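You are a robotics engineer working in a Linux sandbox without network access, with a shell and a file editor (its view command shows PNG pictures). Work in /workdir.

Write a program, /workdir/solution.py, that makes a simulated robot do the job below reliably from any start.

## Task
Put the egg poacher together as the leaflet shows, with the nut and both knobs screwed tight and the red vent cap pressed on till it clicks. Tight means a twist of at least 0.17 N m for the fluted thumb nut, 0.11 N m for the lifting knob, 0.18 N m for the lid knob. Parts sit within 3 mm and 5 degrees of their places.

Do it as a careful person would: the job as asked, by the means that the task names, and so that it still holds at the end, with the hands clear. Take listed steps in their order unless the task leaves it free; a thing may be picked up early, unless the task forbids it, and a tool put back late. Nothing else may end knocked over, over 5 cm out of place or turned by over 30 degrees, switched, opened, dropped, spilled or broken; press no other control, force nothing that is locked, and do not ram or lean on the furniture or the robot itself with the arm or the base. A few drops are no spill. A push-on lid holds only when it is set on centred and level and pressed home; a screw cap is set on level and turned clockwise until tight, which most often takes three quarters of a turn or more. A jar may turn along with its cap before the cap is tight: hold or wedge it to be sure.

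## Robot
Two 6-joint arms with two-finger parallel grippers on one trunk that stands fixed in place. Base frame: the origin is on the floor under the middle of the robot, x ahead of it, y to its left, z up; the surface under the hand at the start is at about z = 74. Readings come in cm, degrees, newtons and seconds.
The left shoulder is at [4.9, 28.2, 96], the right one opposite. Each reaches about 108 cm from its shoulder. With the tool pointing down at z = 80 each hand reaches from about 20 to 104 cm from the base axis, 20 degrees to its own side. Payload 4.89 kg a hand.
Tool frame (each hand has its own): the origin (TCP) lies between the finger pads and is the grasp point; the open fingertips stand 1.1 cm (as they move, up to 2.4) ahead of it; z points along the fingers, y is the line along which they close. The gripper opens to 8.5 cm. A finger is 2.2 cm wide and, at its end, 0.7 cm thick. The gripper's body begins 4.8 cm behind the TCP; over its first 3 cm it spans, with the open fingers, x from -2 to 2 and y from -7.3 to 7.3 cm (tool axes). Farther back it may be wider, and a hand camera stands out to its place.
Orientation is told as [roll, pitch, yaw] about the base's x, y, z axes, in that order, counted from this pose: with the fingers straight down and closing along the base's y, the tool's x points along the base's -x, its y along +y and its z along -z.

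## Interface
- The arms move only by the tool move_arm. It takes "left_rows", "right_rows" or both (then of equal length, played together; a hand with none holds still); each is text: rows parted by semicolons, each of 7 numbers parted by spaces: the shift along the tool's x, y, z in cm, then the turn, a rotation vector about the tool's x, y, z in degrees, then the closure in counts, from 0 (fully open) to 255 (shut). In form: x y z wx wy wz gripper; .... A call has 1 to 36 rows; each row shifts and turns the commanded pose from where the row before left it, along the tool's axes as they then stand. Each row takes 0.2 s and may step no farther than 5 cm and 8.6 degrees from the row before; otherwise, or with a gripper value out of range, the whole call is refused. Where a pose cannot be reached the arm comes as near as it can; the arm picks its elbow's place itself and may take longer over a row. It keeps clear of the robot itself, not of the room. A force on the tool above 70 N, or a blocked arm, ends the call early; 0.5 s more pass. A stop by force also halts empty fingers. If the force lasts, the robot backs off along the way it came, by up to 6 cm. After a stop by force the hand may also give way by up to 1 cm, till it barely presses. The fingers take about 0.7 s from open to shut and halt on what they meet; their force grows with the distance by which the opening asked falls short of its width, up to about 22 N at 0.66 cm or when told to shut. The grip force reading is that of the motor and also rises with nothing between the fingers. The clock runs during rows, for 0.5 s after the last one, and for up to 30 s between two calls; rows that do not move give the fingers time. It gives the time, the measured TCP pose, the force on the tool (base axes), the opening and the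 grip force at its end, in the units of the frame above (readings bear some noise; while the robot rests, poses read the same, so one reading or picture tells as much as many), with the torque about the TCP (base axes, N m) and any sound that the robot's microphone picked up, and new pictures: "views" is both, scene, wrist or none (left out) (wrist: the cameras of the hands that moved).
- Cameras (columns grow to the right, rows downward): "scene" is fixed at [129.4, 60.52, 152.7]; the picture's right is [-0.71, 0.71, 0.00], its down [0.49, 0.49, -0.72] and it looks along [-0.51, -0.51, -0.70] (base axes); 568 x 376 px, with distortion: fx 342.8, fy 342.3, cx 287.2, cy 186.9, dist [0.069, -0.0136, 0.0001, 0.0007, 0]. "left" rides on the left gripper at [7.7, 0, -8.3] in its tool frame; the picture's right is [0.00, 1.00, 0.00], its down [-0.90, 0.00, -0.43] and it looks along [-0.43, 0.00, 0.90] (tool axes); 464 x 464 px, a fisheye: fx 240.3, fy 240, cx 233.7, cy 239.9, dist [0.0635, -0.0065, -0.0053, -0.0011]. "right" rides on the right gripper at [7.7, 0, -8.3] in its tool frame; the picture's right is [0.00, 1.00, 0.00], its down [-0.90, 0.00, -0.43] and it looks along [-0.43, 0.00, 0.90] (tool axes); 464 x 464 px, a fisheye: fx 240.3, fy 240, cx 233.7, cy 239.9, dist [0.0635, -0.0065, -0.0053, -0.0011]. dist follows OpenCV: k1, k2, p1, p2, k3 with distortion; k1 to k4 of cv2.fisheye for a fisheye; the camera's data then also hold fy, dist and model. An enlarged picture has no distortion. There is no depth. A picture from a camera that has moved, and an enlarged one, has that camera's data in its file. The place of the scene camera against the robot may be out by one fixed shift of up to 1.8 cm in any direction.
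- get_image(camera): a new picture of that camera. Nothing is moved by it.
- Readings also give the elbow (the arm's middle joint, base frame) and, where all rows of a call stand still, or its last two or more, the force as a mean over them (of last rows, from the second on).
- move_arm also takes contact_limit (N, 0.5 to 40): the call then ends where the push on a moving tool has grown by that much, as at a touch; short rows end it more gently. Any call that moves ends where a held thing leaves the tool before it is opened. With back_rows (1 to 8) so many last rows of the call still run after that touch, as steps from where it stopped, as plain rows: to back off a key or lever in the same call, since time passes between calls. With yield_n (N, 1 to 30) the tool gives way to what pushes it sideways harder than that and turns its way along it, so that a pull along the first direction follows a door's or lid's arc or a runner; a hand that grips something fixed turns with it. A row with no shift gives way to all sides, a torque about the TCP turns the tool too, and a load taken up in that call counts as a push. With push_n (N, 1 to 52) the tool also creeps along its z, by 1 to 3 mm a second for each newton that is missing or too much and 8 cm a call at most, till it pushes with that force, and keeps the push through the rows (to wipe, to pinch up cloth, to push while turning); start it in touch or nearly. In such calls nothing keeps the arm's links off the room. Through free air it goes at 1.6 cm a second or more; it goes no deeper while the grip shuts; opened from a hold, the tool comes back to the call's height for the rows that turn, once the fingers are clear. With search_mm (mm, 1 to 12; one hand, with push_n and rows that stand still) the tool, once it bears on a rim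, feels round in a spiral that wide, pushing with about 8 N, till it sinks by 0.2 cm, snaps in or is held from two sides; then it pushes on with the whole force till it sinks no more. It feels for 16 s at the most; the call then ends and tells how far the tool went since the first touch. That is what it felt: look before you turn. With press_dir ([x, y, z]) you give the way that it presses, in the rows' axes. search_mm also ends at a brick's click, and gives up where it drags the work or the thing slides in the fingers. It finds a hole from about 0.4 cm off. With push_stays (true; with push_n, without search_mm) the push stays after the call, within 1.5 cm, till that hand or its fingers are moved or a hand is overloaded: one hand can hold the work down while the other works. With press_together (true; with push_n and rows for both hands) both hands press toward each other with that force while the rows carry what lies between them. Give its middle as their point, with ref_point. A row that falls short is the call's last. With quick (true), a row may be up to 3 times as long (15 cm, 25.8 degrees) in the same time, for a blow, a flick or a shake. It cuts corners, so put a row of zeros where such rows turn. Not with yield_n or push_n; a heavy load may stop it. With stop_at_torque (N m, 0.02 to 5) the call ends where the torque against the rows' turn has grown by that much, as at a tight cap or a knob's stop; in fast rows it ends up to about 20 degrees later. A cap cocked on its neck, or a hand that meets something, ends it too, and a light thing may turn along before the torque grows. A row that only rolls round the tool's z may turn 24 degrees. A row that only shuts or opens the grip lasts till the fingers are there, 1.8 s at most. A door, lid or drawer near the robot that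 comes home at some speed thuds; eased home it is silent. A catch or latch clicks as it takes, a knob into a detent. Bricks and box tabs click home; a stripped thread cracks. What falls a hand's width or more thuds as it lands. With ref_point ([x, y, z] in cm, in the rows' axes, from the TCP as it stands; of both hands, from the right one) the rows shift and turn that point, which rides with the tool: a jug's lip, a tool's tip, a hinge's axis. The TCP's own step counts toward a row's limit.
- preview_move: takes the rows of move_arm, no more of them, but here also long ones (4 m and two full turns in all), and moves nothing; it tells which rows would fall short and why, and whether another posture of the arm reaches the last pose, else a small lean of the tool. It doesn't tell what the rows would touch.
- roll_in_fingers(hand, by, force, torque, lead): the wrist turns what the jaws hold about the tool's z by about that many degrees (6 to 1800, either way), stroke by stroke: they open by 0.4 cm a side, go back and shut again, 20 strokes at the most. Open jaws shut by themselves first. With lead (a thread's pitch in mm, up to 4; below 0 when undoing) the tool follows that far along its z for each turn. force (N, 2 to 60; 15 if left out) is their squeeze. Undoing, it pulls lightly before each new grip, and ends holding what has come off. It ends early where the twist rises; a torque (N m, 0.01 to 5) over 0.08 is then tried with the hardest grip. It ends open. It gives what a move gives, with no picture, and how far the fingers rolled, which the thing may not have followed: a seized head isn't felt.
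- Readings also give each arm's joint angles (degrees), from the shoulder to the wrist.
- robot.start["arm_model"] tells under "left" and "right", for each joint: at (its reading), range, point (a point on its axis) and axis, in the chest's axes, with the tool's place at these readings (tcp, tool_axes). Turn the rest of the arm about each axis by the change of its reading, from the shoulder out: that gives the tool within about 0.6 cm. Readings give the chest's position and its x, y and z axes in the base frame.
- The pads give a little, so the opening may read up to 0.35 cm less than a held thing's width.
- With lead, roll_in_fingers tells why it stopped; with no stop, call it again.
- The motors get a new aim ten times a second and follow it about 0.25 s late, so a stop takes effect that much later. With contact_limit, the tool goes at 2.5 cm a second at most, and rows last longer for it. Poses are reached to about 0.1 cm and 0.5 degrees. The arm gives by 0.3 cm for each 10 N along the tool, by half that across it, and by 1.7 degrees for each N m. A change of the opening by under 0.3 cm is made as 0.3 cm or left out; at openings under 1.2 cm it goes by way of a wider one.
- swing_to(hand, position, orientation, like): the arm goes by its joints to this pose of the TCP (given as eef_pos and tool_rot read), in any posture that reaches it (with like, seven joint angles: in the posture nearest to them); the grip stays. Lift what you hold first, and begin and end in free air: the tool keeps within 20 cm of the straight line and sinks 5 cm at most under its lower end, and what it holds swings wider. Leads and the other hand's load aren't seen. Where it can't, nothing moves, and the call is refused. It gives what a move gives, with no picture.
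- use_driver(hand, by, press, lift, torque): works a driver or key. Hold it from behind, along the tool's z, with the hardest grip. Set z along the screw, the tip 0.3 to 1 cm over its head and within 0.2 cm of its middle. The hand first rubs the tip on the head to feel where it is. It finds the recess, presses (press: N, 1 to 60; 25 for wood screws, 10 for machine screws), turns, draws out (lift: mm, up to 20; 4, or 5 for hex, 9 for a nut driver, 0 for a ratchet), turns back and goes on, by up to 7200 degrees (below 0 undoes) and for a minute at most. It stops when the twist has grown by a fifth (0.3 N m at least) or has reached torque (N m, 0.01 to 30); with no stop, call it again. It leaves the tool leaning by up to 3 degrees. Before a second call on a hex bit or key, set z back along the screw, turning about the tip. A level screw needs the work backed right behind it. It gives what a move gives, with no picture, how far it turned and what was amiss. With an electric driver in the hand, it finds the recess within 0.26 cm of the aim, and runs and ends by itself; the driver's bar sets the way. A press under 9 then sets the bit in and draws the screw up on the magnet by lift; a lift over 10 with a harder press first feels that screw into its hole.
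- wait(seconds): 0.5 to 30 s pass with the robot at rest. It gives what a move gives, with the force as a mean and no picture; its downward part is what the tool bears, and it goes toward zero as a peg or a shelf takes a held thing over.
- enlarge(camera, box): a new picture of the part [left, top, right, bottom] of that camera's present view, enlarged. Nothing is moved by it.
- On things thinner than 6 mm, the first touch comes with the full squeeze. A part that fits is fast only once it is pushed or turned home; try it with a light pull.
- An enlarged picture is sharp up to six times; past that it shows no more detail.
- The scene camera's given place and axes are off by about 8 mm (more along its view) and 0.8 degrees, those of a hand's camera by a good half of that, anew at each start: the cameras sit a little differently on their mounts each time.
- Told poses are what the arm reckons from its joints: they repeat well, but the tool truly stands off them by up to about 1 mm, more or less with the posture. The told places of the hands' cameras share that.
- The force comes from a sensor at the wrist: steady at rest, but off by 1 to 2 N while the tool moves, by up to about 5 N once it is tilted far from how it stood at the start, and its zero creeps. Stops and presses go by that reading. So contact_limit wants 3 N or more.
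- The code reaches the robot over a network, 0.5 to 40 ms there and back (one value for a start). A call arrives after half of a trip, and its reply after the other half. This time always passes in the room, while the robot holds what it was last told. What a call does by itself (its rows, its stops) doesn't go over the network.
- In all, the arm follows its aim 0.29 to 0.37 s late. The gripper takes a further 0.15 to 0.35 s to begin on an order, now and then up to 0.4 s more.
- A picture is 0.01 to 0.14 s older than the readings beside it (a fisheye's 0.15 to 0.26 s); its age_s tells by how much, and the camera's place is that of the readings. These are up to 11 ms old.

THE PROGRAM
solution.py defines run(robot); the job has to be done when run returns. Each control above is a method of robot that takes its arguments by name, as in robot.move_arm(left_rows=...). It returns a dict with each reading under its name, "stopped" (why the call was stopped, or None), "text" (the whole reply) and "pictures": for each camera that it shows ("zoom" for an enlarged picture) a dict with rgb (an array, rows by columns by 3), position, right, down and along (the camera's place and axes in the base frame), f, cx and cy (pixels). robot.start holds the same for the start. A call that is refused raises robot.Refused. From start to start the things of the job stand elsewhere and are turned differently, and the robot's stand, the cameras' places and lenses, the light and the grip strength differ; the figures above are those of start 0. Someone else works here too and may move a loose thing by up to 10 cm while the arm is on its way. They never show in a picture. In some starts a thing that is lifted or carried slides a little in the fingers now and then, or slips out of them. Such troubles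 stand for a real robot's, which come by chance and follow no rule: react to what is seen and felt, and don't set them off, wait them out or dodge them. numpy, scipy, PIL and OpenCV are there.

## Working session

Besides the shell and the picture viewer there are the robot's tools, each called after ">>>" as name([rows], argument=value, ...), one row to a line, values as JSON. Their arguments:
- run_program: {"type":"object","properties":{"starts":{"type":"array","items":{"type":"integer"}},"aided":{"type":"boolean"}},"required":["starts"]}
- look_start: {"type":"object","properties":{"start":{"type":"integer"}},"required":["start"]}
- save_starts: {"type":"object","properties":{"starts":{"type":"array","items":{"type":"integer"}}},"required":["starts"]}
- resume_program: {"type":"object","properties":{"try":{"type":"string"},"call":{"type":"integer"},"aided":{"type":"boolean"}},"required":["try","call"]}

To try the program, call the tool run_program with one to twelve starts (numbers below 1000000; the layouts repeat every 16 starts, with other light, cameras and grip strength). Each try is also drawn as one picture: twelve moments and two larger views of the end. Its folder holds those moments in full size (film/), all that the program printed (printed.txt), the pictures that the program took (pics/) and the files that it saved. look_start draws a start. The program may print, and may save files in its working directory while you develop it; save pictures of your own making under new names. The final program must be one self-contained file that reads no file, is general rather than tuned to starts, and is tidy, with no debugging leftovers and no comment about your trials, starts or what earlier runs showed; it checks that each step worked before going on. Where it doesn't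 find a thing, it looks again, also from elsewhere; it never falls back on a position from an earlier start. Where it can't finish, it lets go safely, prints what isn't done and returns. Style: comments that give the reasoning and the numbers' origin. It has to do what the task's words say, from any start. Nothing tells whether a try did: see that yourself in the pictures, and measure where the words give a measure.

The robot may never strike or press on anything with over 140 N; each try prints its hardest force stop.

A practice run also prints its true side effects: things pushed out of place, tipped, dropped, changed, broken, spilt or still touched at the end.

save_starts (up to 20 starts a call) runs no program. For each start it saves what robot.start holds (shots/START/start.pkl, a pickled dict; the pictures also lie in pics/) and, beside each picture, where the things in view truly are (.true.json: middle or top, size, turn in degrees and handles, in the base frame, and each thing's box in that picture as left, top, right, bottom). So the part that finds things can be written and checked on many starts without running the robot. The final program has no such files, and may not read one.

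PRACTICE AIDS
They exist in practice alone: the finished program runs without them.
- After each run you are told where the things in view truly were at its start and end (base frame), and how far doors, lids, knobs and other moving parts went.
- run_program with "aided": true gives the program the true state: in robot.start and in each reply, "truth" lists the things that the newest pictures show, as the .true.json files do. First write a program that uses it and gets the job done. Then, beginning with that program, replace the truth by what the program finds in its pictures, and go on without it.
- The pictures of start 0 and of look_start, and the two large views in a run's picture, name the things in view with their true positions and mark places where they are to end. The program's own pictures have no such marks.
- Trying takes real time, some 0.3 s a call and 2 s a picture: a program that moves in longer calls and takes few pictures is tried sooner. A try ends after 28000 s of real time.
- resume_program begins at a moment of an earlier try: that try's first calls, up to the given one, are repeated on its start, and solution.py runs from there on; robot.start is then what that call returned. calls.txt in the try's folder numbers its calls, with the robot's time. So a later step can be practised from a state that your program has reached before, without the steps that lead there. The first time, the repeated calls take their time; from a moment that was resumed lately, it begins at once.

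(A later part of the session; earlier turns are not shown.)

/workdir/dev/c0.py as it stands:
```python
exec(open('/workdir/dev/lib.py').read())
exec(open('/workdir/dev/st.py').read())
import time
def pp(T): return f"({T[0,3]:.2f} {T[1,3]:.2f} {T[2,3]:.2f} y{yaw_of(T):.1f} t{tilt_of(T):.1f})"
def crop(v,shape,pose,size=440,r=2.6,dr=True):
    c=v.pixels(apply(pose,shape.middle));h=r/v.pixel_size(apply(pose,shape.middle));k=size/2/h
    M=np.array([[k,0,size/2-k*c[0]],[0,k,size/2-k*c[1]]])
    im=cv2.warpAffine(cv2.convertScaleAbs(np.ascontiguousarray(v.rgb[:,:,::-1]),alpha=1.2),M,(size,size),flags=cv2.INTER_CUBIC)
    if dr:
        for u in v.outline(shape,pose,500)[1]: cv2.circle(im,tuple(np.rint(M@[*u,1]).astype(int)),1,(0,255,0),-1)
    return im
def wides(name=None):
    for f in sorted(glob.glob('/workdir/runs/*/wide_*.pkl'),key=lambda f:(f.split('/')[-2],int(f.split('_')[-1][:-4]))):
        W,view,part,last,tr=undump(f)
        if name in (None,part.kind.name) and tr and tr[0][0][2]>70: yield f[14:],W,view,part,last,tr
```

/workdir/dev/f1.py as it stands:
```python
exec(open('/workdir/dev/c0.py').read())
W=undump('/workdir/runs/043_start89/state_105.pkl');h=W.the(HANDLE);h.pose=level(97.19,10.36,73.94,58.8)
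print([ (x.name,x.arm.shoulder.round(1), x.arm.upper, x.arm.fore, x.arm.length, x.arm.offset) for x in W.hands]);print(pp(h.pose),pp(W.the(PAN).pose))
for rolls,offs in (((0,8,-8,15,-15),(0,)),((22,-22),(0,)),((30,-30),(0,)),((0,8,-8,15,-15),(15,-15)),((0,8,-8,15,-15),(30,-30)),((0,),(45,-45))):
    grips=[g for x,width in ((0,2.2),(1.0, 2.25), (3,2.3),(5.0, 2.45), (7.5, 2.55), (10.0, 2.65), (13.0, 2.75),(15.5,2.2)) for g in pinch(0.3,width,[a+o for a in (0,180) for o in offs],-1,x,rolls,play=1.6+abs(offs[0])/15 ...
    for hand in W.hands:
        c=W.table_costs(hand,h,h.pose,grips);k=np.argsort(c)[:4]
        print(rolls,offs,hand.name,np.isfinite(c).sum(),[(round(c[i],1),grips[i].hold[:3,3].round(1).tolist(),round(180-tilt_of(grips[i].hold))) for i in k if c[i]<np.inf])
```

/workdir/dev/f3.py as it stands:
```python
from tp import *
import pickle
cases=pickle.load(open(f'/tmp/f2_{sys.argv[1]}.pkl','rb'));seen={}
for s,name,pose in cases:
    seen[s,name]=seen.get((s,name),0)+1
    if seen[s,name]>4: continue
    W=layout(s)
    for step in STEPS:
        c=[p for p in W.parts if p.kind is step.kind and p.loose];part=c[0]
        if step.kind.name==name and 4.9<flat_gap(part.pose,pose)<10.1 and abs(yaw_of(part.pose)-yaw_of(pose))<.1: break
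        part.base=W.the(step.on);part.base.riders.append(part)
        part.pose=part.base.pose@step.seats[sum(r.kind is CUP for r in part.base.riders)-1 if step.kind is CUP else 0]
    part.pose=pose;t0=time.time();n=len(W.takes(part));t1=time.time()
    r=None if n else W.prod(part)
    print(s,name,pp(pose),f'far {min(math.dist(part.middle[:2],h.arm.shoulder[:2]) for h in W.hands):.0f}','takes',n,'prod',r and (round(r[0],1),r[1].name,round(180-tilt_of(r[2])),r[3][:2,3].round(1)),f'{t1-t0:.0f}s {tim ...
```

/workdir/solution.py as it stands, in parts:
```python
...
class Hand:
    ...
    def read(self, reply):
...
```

```bash
cd /workdir; cat src/25_parts*
```

```text
# ----------------------------------------------------------------------------
# The parts. Sizes are measured from enlarged pictures. Each part's origin lies
# on its axis at its foot; the handle's is the hole at its inner end.
# ----------------------------------------------------------------------------

FULL_OPENING = 8.52


def tip_ahead(opening):
    """How far the fingertips stand ahead of the TCP: they swing on a 5.75 cm
    link, from the stated 1.1 cm when open to 2.4 cm when shut."""
    return math.sqrt(5.75 ** 2 - (opening / 2 - 0.56) ** 2) - 3.3


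# hold is the tool's pose in the part's frame; fits says that the part can be
# put in its place with this grip, and not only be moved about the table.
Grip = namedtuple("Grip", "hold width opening cost fits")
LEANS = (0, 6, -6, 12, -12, 17, -17, 22, -22, 27, -27, 32, -32, 37, -37, 44, -44, 50)
ROLLS = (0, 8, -8, 15, -15)


def grip_at(tip, heading, lean, width, fits, play=1.6, roll=0.0, cost=0.0):
    """The grip whose fingertips' middle lies at tip. Upright fingers are liked best."""
    hold = level(*tip, heading) @ turn(y=-lean) @ turn(x=roll) @ TOOL_DOWN @ shift(z=-tip_ahead(width))
    return Grip(hold, width, min(width + play, FULL_OPENING), cost + abs(lean) / 25 + abs(roll) / 12, fits)


def pinch(floor, width, headings, fit_lean=-1, x=0.0, rolls=(0,), **more):
    """Grips on an upright piece at x, with the fingertips no lower than floor.
    Leaning fingers reach farther; their lowest corner then stays near the
    piece's axis, so that the pads still cover it."""
    grips = []
    for heading, lean, roll in itertools.product(headings, LEANS, rolls):
        a, way = math.radians(lean), math.radians(heading)
        ahead = np.sign(lean) * (1.1 * math.cos(a) - 1.1 + 0.6 * min(1, abs(lean) / 25))
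        rise = 1.1 * abs(math.sin(a)) + width / 2 * abs(math.sin(math.radians(roll)))
        tip = x + ahead * math.cos(way), ahead * math.sin(way), floor + rise
        grips.append(grip_at(tip, heading, lean, width, abs(lean) <= fit_lean and not roll, roll=roll, **more))
    return grips


def tab_grips():
    """A cup goes into the pan held by the two narrow edges of its tab: between
    tab and pan wall there is no room for a finger. The pads end 0.15 cm outside
    the tab, and can lean only away from the wall. With the camera on the outer
    side the fingers hide most of the cup."""
    grips = []
    for lean in (0, 12, 22):
        a = math.radians(lean)
        tip = 3.45 + 0.3 * math.tan(a) - 1.1 * math.cos(a), 0, 3.2 + 1.3 * math.tan(a) - 1.1 * math.sin(a)
        grips += [grip_at(tip, 0, lean, 1.8, True, 0.8), grip_at(tip, 180, -lean, 1.8, True, 0.8, cost=0.7)]
    return grips


def fallen_grips(kind, pose):
    """Grips on a small part in any attitude; the fingers close along the level. If that
    is across its axis, a turn about that line stands it up. The other grips, and those
    with one side of the pads, are for a part that has rolled against something."""
    height, girth = kind.girth
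    toward, grips = math.degrees(math.atan2(pose[1, 2], pose[0, 2])), []
    for heading in toward + np.arange(0, 360, 30):
        closing = level(0, 0, 0, heading)[:3, 1]
        if abs(closing @ pose[:3, 2]) < 0.15:
            point, width, leans, cost = apply(pose, (0, 0, height)), girth, range(-66, 67, 6), 0
        else:
            middle = apply(pose, kind.shape.middle)
            spread = (apply(pose, kind.shape.corners) - middle) @ closing
            point, width = middle + closing * (spread.max() + spread.min()) / 2, round(np.ptp(spread), 1)
            leans, cost = range(-48, 49, 12), width / kind.shape.radius
        for lean, depth, aside in itertools.product(leans, (1.0, 0.6, 0.3, 0.1), (0, 0.5, -0.5, 0.8, -0.8)):
            hold = inv(pose) @ tool_pose(point, heading, lean) @ shift(aside, 0, depth - tip_ahead(width))
            awkward = abs(lean) / 50 + 1 - depth + 2 * aside ** 2
            grips.append(Grip(hold, width, min(width + 1.6, FULL_OPENING), cost + awkward, False))
    return grips


class Kind:
    """shape is what a camera sees, body what the arms must keep clear of.
    The part looks alike after a turn by period (0: after any turn). A part that
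    can fall over has a girth: the height and width at which it is then gripped.
    includes names another kind that is drawn as a piece of this shape. patches
    are the pieces that each need a close-up, where one would show too little."""

    def __init__(self, name, shape, body, period, grips=(), girth=None, includes=None, patches=None):
        self.name, self.shape, self.body, self.period = name, shape, body, period
        self.grips, self.girth, self.includes = grips, girth, includes
        self.patches = patches or [shape.corners]

    @cached_property
    def marks(self):
        """What shows how the part is turned: the pieces off its axis, if it has any."""
        solids = [s for s in self.shape.solids if math.hypot(*s.middle[:2]) > 1]
        return Shape(solids, floor=self.shape.floor) if solids else self.shape

    @cached_property
    def whole(self):
        """The shape down to its foot, so that all attitudes are judged alike."""
        shape = copy.copy(self.shape)
        shape.floor = -1
        return shape

    @cached_property
    def balls(self):
        """Points that fill the part, each with its depth under the surface."""
        step = max(0.7, self.shape.radius / 6)
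        low, high = self.shape.corners.min(0), self.shape.corners.max(0)
        axes = [np.linspace(a, b, math.ceil((b - a) / step) + 1) for a, b in zip(low, high)]
        points = np.stack(np.meshgrid(*axes), -1).reshape(-1, 3)
        depth = -distance_to(self.body, np.eye(4), points)
        return np.c_[points, np.maximum(depth, 0)][depth > -0.4 * step]


ALL_ROUND = range(0, 360, 15)
FLATS = np.arange(22.5, 360, 45)        # a grip across an eight-sided piece turns it to these headings
ARMS = (90, 210, 330)                   # the trivet's arms, from the handle (leaflet, step 4)
HOLES = (45, 135, 225, 315)             # the plate's holes (steps 5 and 7)
VENT = -90                              # the lid's vent (the view from above)
HOLE_RING = 5.2
HOLE_DISCS = [(*level(0, 0, 0, a)[:2, 0] * HOLE_RING, 0.3, 3.05) for a in HOLES]
HANDLE_OUTLINE = [(-1.08, -1.1), (13, -1.39), (16.68, -0.97), (16.68, 0.97), (13, 1.39), (-1.08, 1.1)]

PAN = Kind(
    "pan",
    Shape([Solid(rod(9.4, 0, 7, n=96), [(0, 0, 7, 9.18)]), block(9.4, 15.2, -1.37, 1.37, 4.15, 4.6),
           stud(0.3, 4.6, 6.1, 11.1), stud(0.29, 4.6, 7.0, 13.6)], [ring(9.18, 7, n=96)], floor=4.2),
    [tube(9.2, 9.6, 0, 7), tube(0, 9.4, 0, 0.4), box(9.4, 15.2, 1.4, 2, 4.6), tube(0, 0.3, 4, 6.1, 11.1),
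     tube(0, 0.3, 4, 7, 13.6)], 360, patches=[ring(9.4, 7), block(9.4, 15.2, -1.4, 1.4, 4.6, 7)])
HANDLE = Kind(
    "handle",
    Shape([prism(HANDLE_OUTLINE, 0, 1.55)],
          [ring(r, z, x, n=24) for r, x in ((0.32, 0), (0.32, 2.5), (0.38, 15.15)) for z in (0, 1.55)]),
    [box(-1.1, 16.7, 1.4, 0, 1.6)], 360,
    # It is fitted with the camera toward its inner end, where it sees the holes and the pins.
    [grip for x, width in ((1.0, 2.25), (5.0, 2.45), (7.5, 2.55), (10.0, 2.65), (13.0, 2.75)) for heading in (0, 180)
     for grip in pinch(0.3, width, [heading], 27 if heading == 0 and 4 < x < 11 else -1, x, ROLLS,
                       cost=abs(x - 5) / 5)])
# Fallen on its narrow side, it is taken by the upper centimetre of its faces.
EDGEWISE_GRIPS = [grip._replace(hold=shift(z=1.55 / 2) @ turn(x=side) @ grip.hold)
                  for side in (90, -90) for x in (0.5, 3, 5.5, 8, 10.5, 13)
                  for grip in pinch(0.1, 1.55, (0, 180), x=x, rolls=ROLLS, play=1.2, cost=abs(x - 8) / 5)]
HANDLE_SEAT = shift(11.1, 0, 4.6)
# The handle hides the bracket that showed how the pan is turned, and takes its place.
HANDLED_PAN = Kind(
    "pan",
    Shape([PAN.shape.solids[0], apply(HANDLE_SEAT, HANDLE.shape.corners[:12])], [ring(9.18, 7, n=96)], floor=4.7),
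    PAN.body, 360, includes=HANDLE, patches=[ring(9.4, 7), apply(HANDLE_SEAT, HANDLE.shape.corners)])
NUT = Kind(
    "nut",
    Shape([np.vstack([padded(ring(0.85, 0, n=8), rounded(0.42, 1.35, 2.52, 0.2)), ring(0.8, 1.15)]), rod(0.8, 0, 1.15)],
          [ring(0.42, 0, n=24)]),
    [tube(0, 1.27, 0, 2.5)], 45, pinch(0.8, 2.45, FLATS, 0, rolls=ROLLS), (1.8, 2.45))
TRIVET = Kind(
    "trivet",
    Shape([apply(turn(z=a), block(0, 9, -0.56, 0.56, 0, 0.38)) for a in ARMS]
          + [lathe([(1.42, 0), (1.42, 0.45), (0.9, 0.72)]), rod(0.9, 0.72, 3.2), stud(0.395, 3.2, 5.8)]),
    [box(0, 9, 0.6, 0, 0.4, a) for a in ARMS] + [tube(0, 0.9, 0, 3.2), tube(0, 0.4, 0, 5.8)], 120,
    pinch(1.1, 1.8, ALL_ROUND, 22))
PLATE = Kind(
    "plate",
    Shape([Solid(rod(8.85, 0, 0.3, n=96), HOLE_DISCS), rod(1.1, 0.3, 1.82)],
          [ring(0.41, 1.82, n=24)] + [ring(r, z, x, y) for x, y, z, r in HOLE_DISCS]),
    [tube(0, 8.85, 0, 0.3), tube(0, 1.1, 0, 1.8)], 90, pinch(0.5, 2.05, FLATS, 22))
LIFTING_KNOB = Kind(
    "lifting knob",
    Shape([padded(ring(0.8, 0, n=6), rounded(0.545, 1.4, 2.52, 0.3)), rod(0.9, 0, 1.4)], [ring(0.52, 0, n=24)]),
    [tube(0, 1.35, 0, 2.5)], 60, pinch(0.8, 2.5, range(0, 360, 60), 0, rolls=ROLLS), (1.85, 2.55))
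CUP = Kind(
    "cup",
    Shape([rod(3.4, 2.6, 2.9), lathe([(1.9, 0), (2.9, 2.6)]),
           padded([(x, y) for x in (3.05, 3.15) for y in (-0.74, 0.74)], rounded(0.15, 2.9, 4.8, 0.14))],
          [ring(2.7, 2.9)]),
    [tube(0, 2.4, 0, 1.3), tube(0, 3.0, 1.3, 2.6), tube(0, 3.4, 2.6, 2.9), box(2.9, 3.3, 0.9, 2.9, 4.8)], 360,
    tab_grips() + pinch(1.5, 6.8, [a for a in ALL_ROUND if abs(wrap(a, 180)) <= 45])
    + pinch(3.2, 0.4, (90, 270), x=3.1, cost=0.5) + pinch(3.1, 1.8, (0, 180), x=3.1, rolls=ROLLS, cost=0.5),
    (2.75, 6.8))
# Likewise the four cups hide the plate's holes.
FILLED_PLATE = Kind(
    "plate",
    Shape(PLATE.shape.solids + [rod(3.4, 0.3, 0.6, x, y) for x, y, *_ in HOLE_DISCS],
          [ring(2.7, 0.6, x, y) for x, y, *_ in HOLE_DISCS]),
    PLATE.body, 90, includes=CUP)
LID = Kind(
    "lid",
    Shape([Solid(rod(9.8, 0.72, 1.06, n=96), [(0, 0, 1.06, 8.7)]), rod(1.29, 3.2, 4.82), stud(0.39, 4.82, 6.9),
           rod(0.9, 2.1, 3.02, 6.0), stud(0.4, 3.02, 4.1, 6.0)], [ring(8.7, 1.06, n=96)]),
    [tube(0, 9.8, 0, 1.1), tube(0, 7, 0, 2.3), tube(0, 4, 0, 3.1), tube(0, 1.3, 0, 4.8), tube(0, 0.4, 0, 6.9),
     tube(0, 0.9, 0, 3, 6.0), tube(0, 0.4, 0, 4.1, 6.0)], 360, pinch(3.45, 2.6, ALL_ROUND, 30))
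GUARD = Kind(
    "finger guard",
    Shape([rod(2.79, 0, 0.4), rod(1.1, 0.4, 1.2)], [ring(0.44, z, n=24) for z in (0, 1.2)]),
    [tube(0, 2.8, 0, 0.4), tube(0, 1.1, 0, 1.2)], 0, pinch(0.55, 2.2, ALL_ROUND, 22), (0.2, 5.6))
LID_KNOB = Kind(
    "lid knob",
    Shape([lathe(rounded(1.99, 1.55, 2.98, 0.33, 0.38)), rod(1.07, 0, 1.55)], [ring(0.52, 0, n=24)]),
    [tube(0, 2, 1.5, 3), tube(0, 1.05, 0, 1.5)], 0, pinch(1.0, 4.0, ALL_ROUND, 0), (2.27, 4.0))
CAP = Kind(
    "vent cap",
    Shape([lathe(rounded(0.895, 0, 1.68, 0.2))], [ring(0.5, 0, n=24)]),
    [tube(0, 0.9, 0, 1.7)], 0,
    pinch(0.4, 1.8, ALL_ROUND, 12) + pinch(0.75, 1.8, range(0, 360, 10), rolls=ROLLS, play=1.2, cost=0.5), (0.85, 1.8))
# The leaflet's origin is the middle of its lower edge; it faces along x and leans back by 30 degrees.
BOARD = shift(z=0.5) @ turn(y=-30)
LEAFLET = Kind(
    "leaflet",
    Shape([apply(BOARD, block(-0.1, 0, -21, 21, 0, 29.7))]),
    [box(-19.3, 0.2, 21, 0, 0.6)], 360)


class Part:
    def __init__(self, kind, pose):
        self.kind, self.pose = kind, pose
        self.base = None             # the part that it sits on, once it is in its place
        self.seat = None             # and that place, in the frame of the base
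        self.riders = []             # the parts that sit on it
        self.lost = False            # it has to be looked for
        self.fallen = False          # it lies tilted, or on something else than the table
        self.fast = False            # it is screwed tight or pressed home
        self.checked = False         # it has been seen to sit as it should
        self.swept = 0               # how often it has been swept nearer
        self.catches = 0             # how often it has caught on its way in
        self.allowance = np.zeros(2)     # and how far to the side it is therefore aimed
        self.misses = []             # the hands, and their poses, with which a grip on it failed

    @property
    def look(self):
        """What it is fitted with in pictures."""
        if any(rider.kind is NUT and rider.fast for rider in self.riders):
            return HANDLED_PAN
        return FILLED_PLATE if sum(rider.kind is CUP for rider in self.riders) == len(HOLES) else self.kind

    @property
    def loose(self):
        return self.base is None and self.kind not in (PAN, LEAFLET)

    @property
    def astray(self):
        """Nothing is known of where it is."""
        return self.lost and self.loose

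    def join(self, base, seat):
        self.base, self.seat = base, seat
        base.riders.append(self)

    def part_from_base(self):
        self.base.riders.remove(self)
        self.base, self.fast, self.checked = None, False, False

    def recount_turn(self, place):
        """Of the poses in which it looks alike, takes the one that is turned most like place."""
        angle = yaw_of(place) - yaw_of(self.pose)
        periods = turn(z=angle - wrap(angle, self.kind.period))
        self.pose = self.pose @ periods
        for rider in self.riders:
            rider.seat = inv(periods) @ rider.seat

    def move(self, pose):
        for rider in self.riders:
            rider.move(pose @ inv(self.pose) @ rider.pose)
        self.pose = pose

    def covers(self, point):
        """Whether the part stands on this spot of the table."""
        return self.distance(np.array([(*point[:2], self.pose[2, 3] + z) for z in (0.15, 1.0)])).min() < 0.3

    def distance(self, points):
        near = distance_to(self.kind.body, self.pose, points)
        if self.kind is LEAFLET:
            near = np.minimum(near, distance_to([box(-0.6, 0.1, 21, 0, 30)], self.pose @ BOARD, points))
        return near

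    @property
    def middle(self):
        return apply(self.pose, self.kind.shape.middle)


# The leaflet's list of parts, the largest first.
COUNTS = {PAN: 1, LID: 1, PLATE: 1, TRIVET: 1, HANDLE: 1, CUP: 4,
          GUARD: 1, LID_KNOB: 1, NUT: 1, LIFTING_KNOB: 1, CAP: 1}
# Until the table has been seen, the arms keep out of a block as high as the leaflet.
UNSEEN = Kind("unseen", Shape([block(22, 130, -90, 90, 0, 27)]), [box(22, 130, 90, 0, 27)], 0)
```

```bash
cd /workdir; grep -l "is not where it was" runs/0{27,28,38,43}_start*/printed.txt | while read f; do echo $f $(grep -h "is not where it was" $f | sort | uniq -c | tr '\n' ';'); done; ls runs | grep -c "^0\(27\|28\|38\|43\)_start"
```

```text
runs/027_start50/printed.txt 1 Trying again, since the pan is not where it was.;
runs/027_start53/printed.txt 1 Trying again, since the trivet is not where it was.;
runs/028_start58/printed.txt 1 Trying again, since the cup is not where it was.; 1 Trying again, since the finger guard is not where it was.;
runs/028_start60/printed.txt 1 Trying again, since the lid knob is not where it was.;
runs/028_start69/printed.txt 1 Trying again, since the nut is not where it was.;
runs/038_start73/printed.txt 1 Trying again, since the handle is not where it was.;
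runs/038_start79/printed.txt 1 Trying again, since the lid is not where it was.;
runs/038_start80/printed.txt 1 Trying again, since the handle is not where it was.;
runs/038_start82/printed.txt 1 Trying again, since the trivet is not where it was.; 1 Trying again, since the vent cap is not where it was.;
runs/043_start83/printed.txt 1 Trying again, since the cup is not where it was.;
runs/043_start84/printed.txt 1 Trying again, since the trivet is not where it was.;
runs/043_start86/printed.txt 1 Trying again, since the cup is not where it was.; 1 Trying again, since the vent cap is not where it was.;
runs/043_start87/printed.txt 1 Trying again, since the cup is not where it was.;
runs/043_start88/printed.txt 1 Trying again, since the cup is not where it was.;
runs/043_start89/printed.txt 1 Trying again, since the handle is not where it was.;
runs/043_start92/printed.txt 1 Trying again, since the trivet is not where it was.;
44
```

```bash
cd /workdir; timeout 550 python3 dev/f1.py
```

```text
[('left', array([ 6., 42., 96.]), np.float64(42.50142119401719), np.float64(39.19274639507663), np.float64(24.201067999999996), np.float64(-13.399954)), ('right', array([  6., -42.,  96.]), np.float64(42.4992772548539), np.float64(39.208444243471824), np.float64(24.201133), np.float64(13.398644000000003))]
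(97.19 10.36 73.94 y58.8 t0.0) (83.95 9.94 73.94 y89.3 t0.0)
(0, 8, -8, 15, -15) (0,) left 0 []
(0, 8, -8, 15, -15) (0,) right 0 []
(22, -22) (0,) left 1 [(np.float64(4.8), [7.1, 0.9, 3.3], 31)]
(22, -22) (0,) right 0 []
(30, -30) (0,) left 0 []
(30, -30) (0,) right 0 []
(0, 8, -8, 15, -15) (15, -15) left 2 [(np.float64(3.7), [2.9, 0.7, 3.1], 19), (np.float64(3.9), [2.9, 0.7, 3.1], 19)]
(0, 8, -8, 15, -15) (15, -15) right 0 []
(0, 8, -8, 15, -15) (30, -30) left 13 [(np.float64(2.4), [5.0, 0.7, 3.2], 23), (np.float64(2.6), [3.0, 0.7, 3.2], 23), (np.float64(2.7), [3.1, 0.7, 3.1], 19), (np.float64(2.9), [5.0, 0.7, 3.2], 23)]
(0, 8, -8, 15, -15) (30, -30) right 0 []
(0,) (45, -45) left 0 []
(0,) (45, -45) right 0 []
```

```bash
cd /workdir; pkill -f f3.py; diff src_bak_ctx13/50_plan.py src/50_plan.py; cat build.py; cat dev/tr.py | head -80
```

```text
305a306,337
>     def pushes(self, part, pusher=None):
>         """The straight pushes that would leave a part easier to grip. For each: a frame at its middle
>         that faces the way of the push, the pusher's shifts along it, and what the grip then costs."""
>         ease = self.ease_alone(part, part.pose)
>         for heading, length in itertools.product(range(0, 360, 15), (6, 8.5, 11)):
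>             way = level(*part.middle[:2], self.table, heading)
>             path = np.array([shift(*(far * way[:3, 0])) for far in np.linspace(0, length, 7)])
>             moved = shift(*(length - SWEEP_GAP) * way[:3, 0]) @ part.pose
>             room = self.room(place_balls(path[2:] @ part.pose, part.kind.balls), part.kind.balls[:, 3], [part, pusher])
>             if room.min() > 0.3 and cv2.pointPolygonTest(self.bare.astype(np.float32), moved[:2, 3], False) >= 0:
>                 if (then := self.ease_alone(part, moved)) < ease - 0.5:
>                     yield way, path, then
> 
>     def prod(self, part):
>         """The best push with the shut fingertips, for a part that no grip can be had on. They
>         need room on one side of it only, and may come in at any angle."""
>         tips = np.array([grip.hold for grip in pinch(0.2, 0, ALL_ROUND)])
>         corners, options = apply(part.pose, part.kind.shape.corners), []
>         for (way, path, then), hand in itertools.product(self.pushes(part), self.hands):
>             # They come down on the line through its middle, as near behind it as there is room.
>             for behind in np.arange(2, 2 + np.ptp(corners @ way[:3, 0]) / 2 + 3):
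>                 tools = way @ shift(-behind) @ tips
>                 costs = np.maximum(self.pose_costs(hand, tools, 0),
>                                    self.pose_costs(hand, tools @ shift(z=-BACK_OFF), 0))
>                 for step in path[2::2]:
>                     rows = np.isfinite(costs)
>                     costs[rows] = np.maximum(costs[rows], self.pose_costs(hand, step @ tools[rows], 0, [part]))
>                 if costs.min() < np.inf:
>                     options.append((costs.min() + then + behind / 4, hand, tools[costs.argmin()], path[-1]))
>                     break
>         return min(options, key=lambda option: option[0], default=None)
> 
309c341
<         handle, ease = self.the(HANDLE), self.ease_alone(part, part.pose)
---
>         handle, strokes = self.the(HANDLE), []
313,325c345,348
<         strokes = []
<         for heading, length in itertools.product(range(0, 360, 15), (6, 8.5, 11)):
<             way = level(*part.pose[:3, 3], heading)
<             path = np.array([shift(*(far * way[:3, 0])) for far in np.linspace(0, length, 7)])
<             moved = shift(*(length - SWEEP_GAP) * way[:3, 0]) @ part.pose
<             room = self.room(place_balls(path[2:] @ part.pose, part.kind.balls), part.kind.balls[:, 3], [part, handle])
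<             if room.min() < 0.3 or cv2.pointPolygonTest(self.bare.astype(np.float32), moved[:2, 3], False) < 0:
<                 continue
<             then = self.ease_alone(part, moved)
<             for face, cost in faces if then < ease - 0.5 else []:
<                 poses = path @ way @ shift(-part.kind.shape.radius - SWEEP_GAP) @ face
<                 if self.room(place_balls(poses, HANDLE.balls), HANDLE.balls[:, 3], [part, handle]).min() > 0.3:
<                     strokes.append((poses[0], poses[-1], then + cost))
---
>         for (way, path, then), (face, cost) in itertools.product(self.pushes(part, handle), faces):
>             poses = path @ way @ shift(-part.kind.shape.radius - SWEEP_GAP) @ face
>             if self.room(place_balls(poses, HANDLE.balls), HANDLE.balls[:, 3], [part, handle]).min() > 0.3:
>                 strokes.append((poses[0], poses[-1], then + cost))
import sys,glob
s=''.join(open(f).read() for f in sorted(glob.glob('/workdir/src/[0-9]*.py'))).rstrip()+'\n'
for f in sys.argv[1:]: s+=open('/workdir/dev/'+f+'.py').read()
open('/workdir/solution.py','w').write(s)
compile(s,'solution.py','exec')
# tracing of the real program (dev only)
def wrapm(cls,name,before=None,after=None):
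    f=getattr(cls,name)
    def g(self,*a,**k):
        if before: say(before(self,*a,**k))
        t0=time.time()
        try: r=f(self,*a,**k)
        except Trouble as e:
            if not getattr(e,'said',0): say('TROUBLE in',name,':',e);e.said=1
            raise
        if after: say(after(self,r,*a,**k),f'({time.time()-t0:.0f}s)')
        return r
    setattr(cls,name,g)
_locate=locate
def locate(kind,views,pose,span,sweep=0.0,sigma=UPRIGHT):
    p,sh=_locate(kind,views,pose,span,sweep,sigma)
    who=sys._getframe(1).f_code.co_name
    if who=='measure': who=sys._getframe(2).f_code.co_name
    if who not in('identify','survey'):
        say('see',who,kind.name,pp(p),'moved',p6(inv(pose)@p),f'share {sh:.2f}')
        for i,v in enumerate(views): overlay(v,[(kind.shape,p)],f'{who}{i} {kind.name} {sh:.2f}')
    return p,sh
wrapm(Fitter,'survey',after=lambda W,r:f'SURVEY table {W.table:.2f} '+'; '.join(p.kind.name+pp(p.pose) for p in W.parts)+' mounts '+' '.join(p6(h.mount) for h in W.hands))
wrapm(Fitter,'scan',after=lambda W,r,*a:'scan '+' '.join(f'{f.part.kind.name}{pp(f.part.pose)}{f.merit:.2f}' for f in r))
wrapm(Fitter,'take',lambda W,p,m:f'TAKE {p.kind.name} {pp(p.pose)} {m.hand.name} lean {180-tilt_of(p.pose@m.grip.hold):.0f} cost {m.grip.cost:.1f} width {m.grip.width} fits {m.grip.fits} draw {None if m.draw is None else m.draw[:2,3].round(1)}',lambda W,r,p,m:'hold vs grip '+p6(inv(m.grip.hold)@m.hand.hold)+' bias '+p6(m.hand.taken[1])+f' share {m.hand.taken[2]:.2f}')
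wrapm(Fitter,'inspect',after=lambda W,r,p:f'INSPECT {p.kind.name} {p6(inv(p.base.pose@p.seat)@p.pose)} -> {r}');wrapm(Fitter,'adjust',lambda W,h,s:'ADJUST');wrapm(Fitter,'find_pan',lambda W:'FIND PAN')
wrapm(Fitter,'see_hold',after=lambda W,r,h:f'slid {r:.2f} hold vs grip '+p6(inv(h.grip.hold)@h.hold))
wrapm(Fitter,'put_down',lambda W,h,p,*a:f'PUT {h.part.kind.name} {pp(p)} {h.name} lean {180-tilt_of(p@h.hold):.0f}')
wrapm(Fitter,'lower',after=lambda W,r,h,*a:f'LOWERED {h.part.kind.name} left {r:.2f} push {h.push if h.tare is not None else 0:.1f}')
wrapm(Fitter,'screw',lambda W,h,*a:'SCREW')
wrapm(Fitter,'tighten',lambda W,h,t,z,p:f"TIGHTEN zero {z}",lambda W,r,*a:f'TIGHT {r}')
wrapm(Fitter,'find_again',lambda W,p:f'FIND {p.kind.name}',lambda W,r,p:f'FOUND {pp(p.pose)}')
wrapm(Fitter,'fetch');wrapm(Fitter,'insert');wrapm(Fitter,'press_cap',lambda *a:'PRESS',lambda W,r,c:f'PRESSED {c.fast}');wrapm(Fitter,'finish');wrapm(Fitter,'put_right')
wrapm(Fitter,'clues',after=lambda W,r,*a:'CLUES '+' '.join(f'{x.middle.round(1)}{x.span}:{x.score:.2f}' for x in r))
wrapm(Fitter,'hint',after=lambda W,r,*a:f'hint {pp(r.pose)} {r.merit:.2f}')
wrapm(Fitter,'examine',lambda W,p,h:'EXAMINE '+pp(h.pose),lambda W,r,p,*a:f'EXAMINED {r} {pp(p.pose)} fallen {p.fallen}')
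wrapm(Fitter,'sweeps',lambda W,p:f'SWEEPS {p.kind.name} {pp(p.pose)}',lambda W,r,p:f'strokes {r and len(r.poses)}')
wrapm(Fitter,'stand',after=lambda W,r,p,t:f'STAND {len(t)} takes, cost {r.cost:.1f} {pp(r.goal)}')
wrapm(Fitter,'find_stud',after=lambda W,r,h,t,s:f'STUD {(r-s)[:2,3].round(2)}');wrapm(Fitter,'unscrew',lambda *a:'UNSCREW');wrapm(Fitter,'install');wrapm(Fitter,'clear_hands',lambda W:'CLEAR')
_ev=evidence
def evidence(shape,views,pose):
    r=_ev(shape,views,pose);say(f'    ev {pp(pose)} {r[0]:.0f} {r[1]:.2f}');return r
_do=Fitter.install
def do_step(W,step):
    say('STEP',sum(p.base is not None for p in W.parts),step.kind.name,'call',TAP.n,'t',TAP.t)
    return _do(W,step)
Fitter.install=do_step
_pr=Fitter.put_right
def put_right(W):
    if sys._getframe(2).f_code.co_name=='assemble' or any(p.lost for p in W.parts): dump(W,f'state_{TAP.n}.pkl')
    return _pr(W)
Fitter.put_right=put_right
_run=run
def run(robot):
    global TAP
    TAP=robot=Tap(robot)
    if 'arm_model' not in robot.start or robot.start['t']>0:
        f=open('/workdir/dev/resume.txt').read().split()[0];TAP.n=int(f.split('_')[-1][:-4])
        W=undump('/workdir/runs/'+f,robot)
        try: W.assemble();print('assembled')
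        except Trouble as e: print('Stopped',e)
        W.clear_hands()
    else: _run(robot)
wrapm(Fitter,'wring',lambda *a:'WRING')
import traceback
_ft=Fitter.finish
def _guard(name):
    f=getattr(Fitter,name)
    def g(W,*a,**k):
        try: return f(W,*a,**k)
        except Trouble: raise
        except Exception:
            say('FAULT',traceback.format_exc());print('FAULT',traceback.format_exc());raise
    setattr(Fitter,name,g)
for n in ('finish','install','put_right','survey'): _guard(n)
```

```bash
cd /workdir; cp src/50_plan.py /tmp/50_plan_prod.py; cp src_bak_ctx13/50_plan.py src/50_plan.py; python3 build.py hook st tr; python3 - <<'E'
import re
s=open('/workdir/solution.py').read()
print(len(s.splitlines()))
E
cat dev/hook.py | head -40
```

```text
2786

# ======================= DEV HOOK =======================
import sys, os, pickle, json, time
class Tap:
    def __init__(s, robot):
        s.r = robot; s.start = robot.start; s.Refused = robot.Refused; s.n = 0; s.log = open('log.txt', 'w', buffering=1); s.t = 0; s.rec = []
    def __getattr__(s, name):
        def f(**k):
            t0 = time.time()
            r = getattr(s.r, name)(**k); s.n += 1; s.t = r.get('t', s.t); s.last = r
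            h = k.get('hand') or ('left' if 'left_rows' in k else 'right' if 'right_rows' in k else None)
            o = {a: b for a, b in k.items() if not a.endswith('_rows')}
            n = len(k[h + '_rows'].split(';')) if name == 'move_arm' else ''
            x = ''
            if h: x = f"{h[0]} p{r[h+'_eef_pos']} r{r[h+'_tool_rot']} F{r[h+'_contact_force']} T{r[h+'_wrist_torque']} op{r[h+'_opening']}".replace(', ', ' ')
            extra = ''
            if name not in ('enlarge', 'get_image'):
                extra = ' | '.join(l for l in r['text'].split('\n') if l and not l.startswith(('left joints','right joints','left_', 'right_', 't:', 'chest', 'truth')))[:400]
            say(f"  #{s.n} t{s.t} {name}{n} {o or ''} {x} {extra}")
            s.rec.append((name, k, {a: ({c: {d: e for d, e in p.items() if d != 'rgb'} for c, p in b.items()} if a == 'pictures' else b) for a, b in r.items()}))
            return r
        return f
def say(*a):
    print(*a, file=TAP.log)
def pp(T): return f"({T[0,3]:.2f} {T[1,3]:.2f} {T[2,3]:.2f} y{yaw_of(T):.1f} t{tilt_of(T):.1f})"
def p6(T): return '[' + ' '.join(f'{v:.2f}' for v in six_of(T)) + ']'
KIND = {'poacher pan':PAN,'pan handle':HANDLE,'three-armed trivet':TRIVET,'cup plate':PLATE,'poaching cup':CUP,'poacher lid':LID,'finger guard':GUARD,'fluted thumb nut':NUT,'lifting knob':LIFTING_KNOB,'lid knob':LID_KNOB,'vent cap':CAP,'leaflet':LEAFLET}
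def true_pose(t):
    k=KIND[t['name']];T=level(t['centre'][0],t['centre'][1],t['foot_top_z'][0],t['yaw'])
    if k is PAN: return T@shift(-2.8)
    if k is HANDLE: return T@shift(-7.8)
    if k is TRIVET: return T@shift(0,-1.98)
    if k is LID: return T@turn(z=-90)
    if k is LEAFLET: return T@turn(z=-90)@shift(9.55)
    if k is LIFTING_KNOB: return T@turn(z=30)
    return T
def overlay(view, items, tag):
    im = cv2.convertScaleAbs(np.ascontiguousarray(view.rgb[:, :, ::-1]), alpha=1.3)
    for (shape, pose), col in zip(items, [(0,255,0),(255,0,255),(255,255,0),(0,255,255)]*4):
        for u in view.outline(shape, pose, 300)[1]: im[int(round(u[1])), int(round(u[0]))] = col
```

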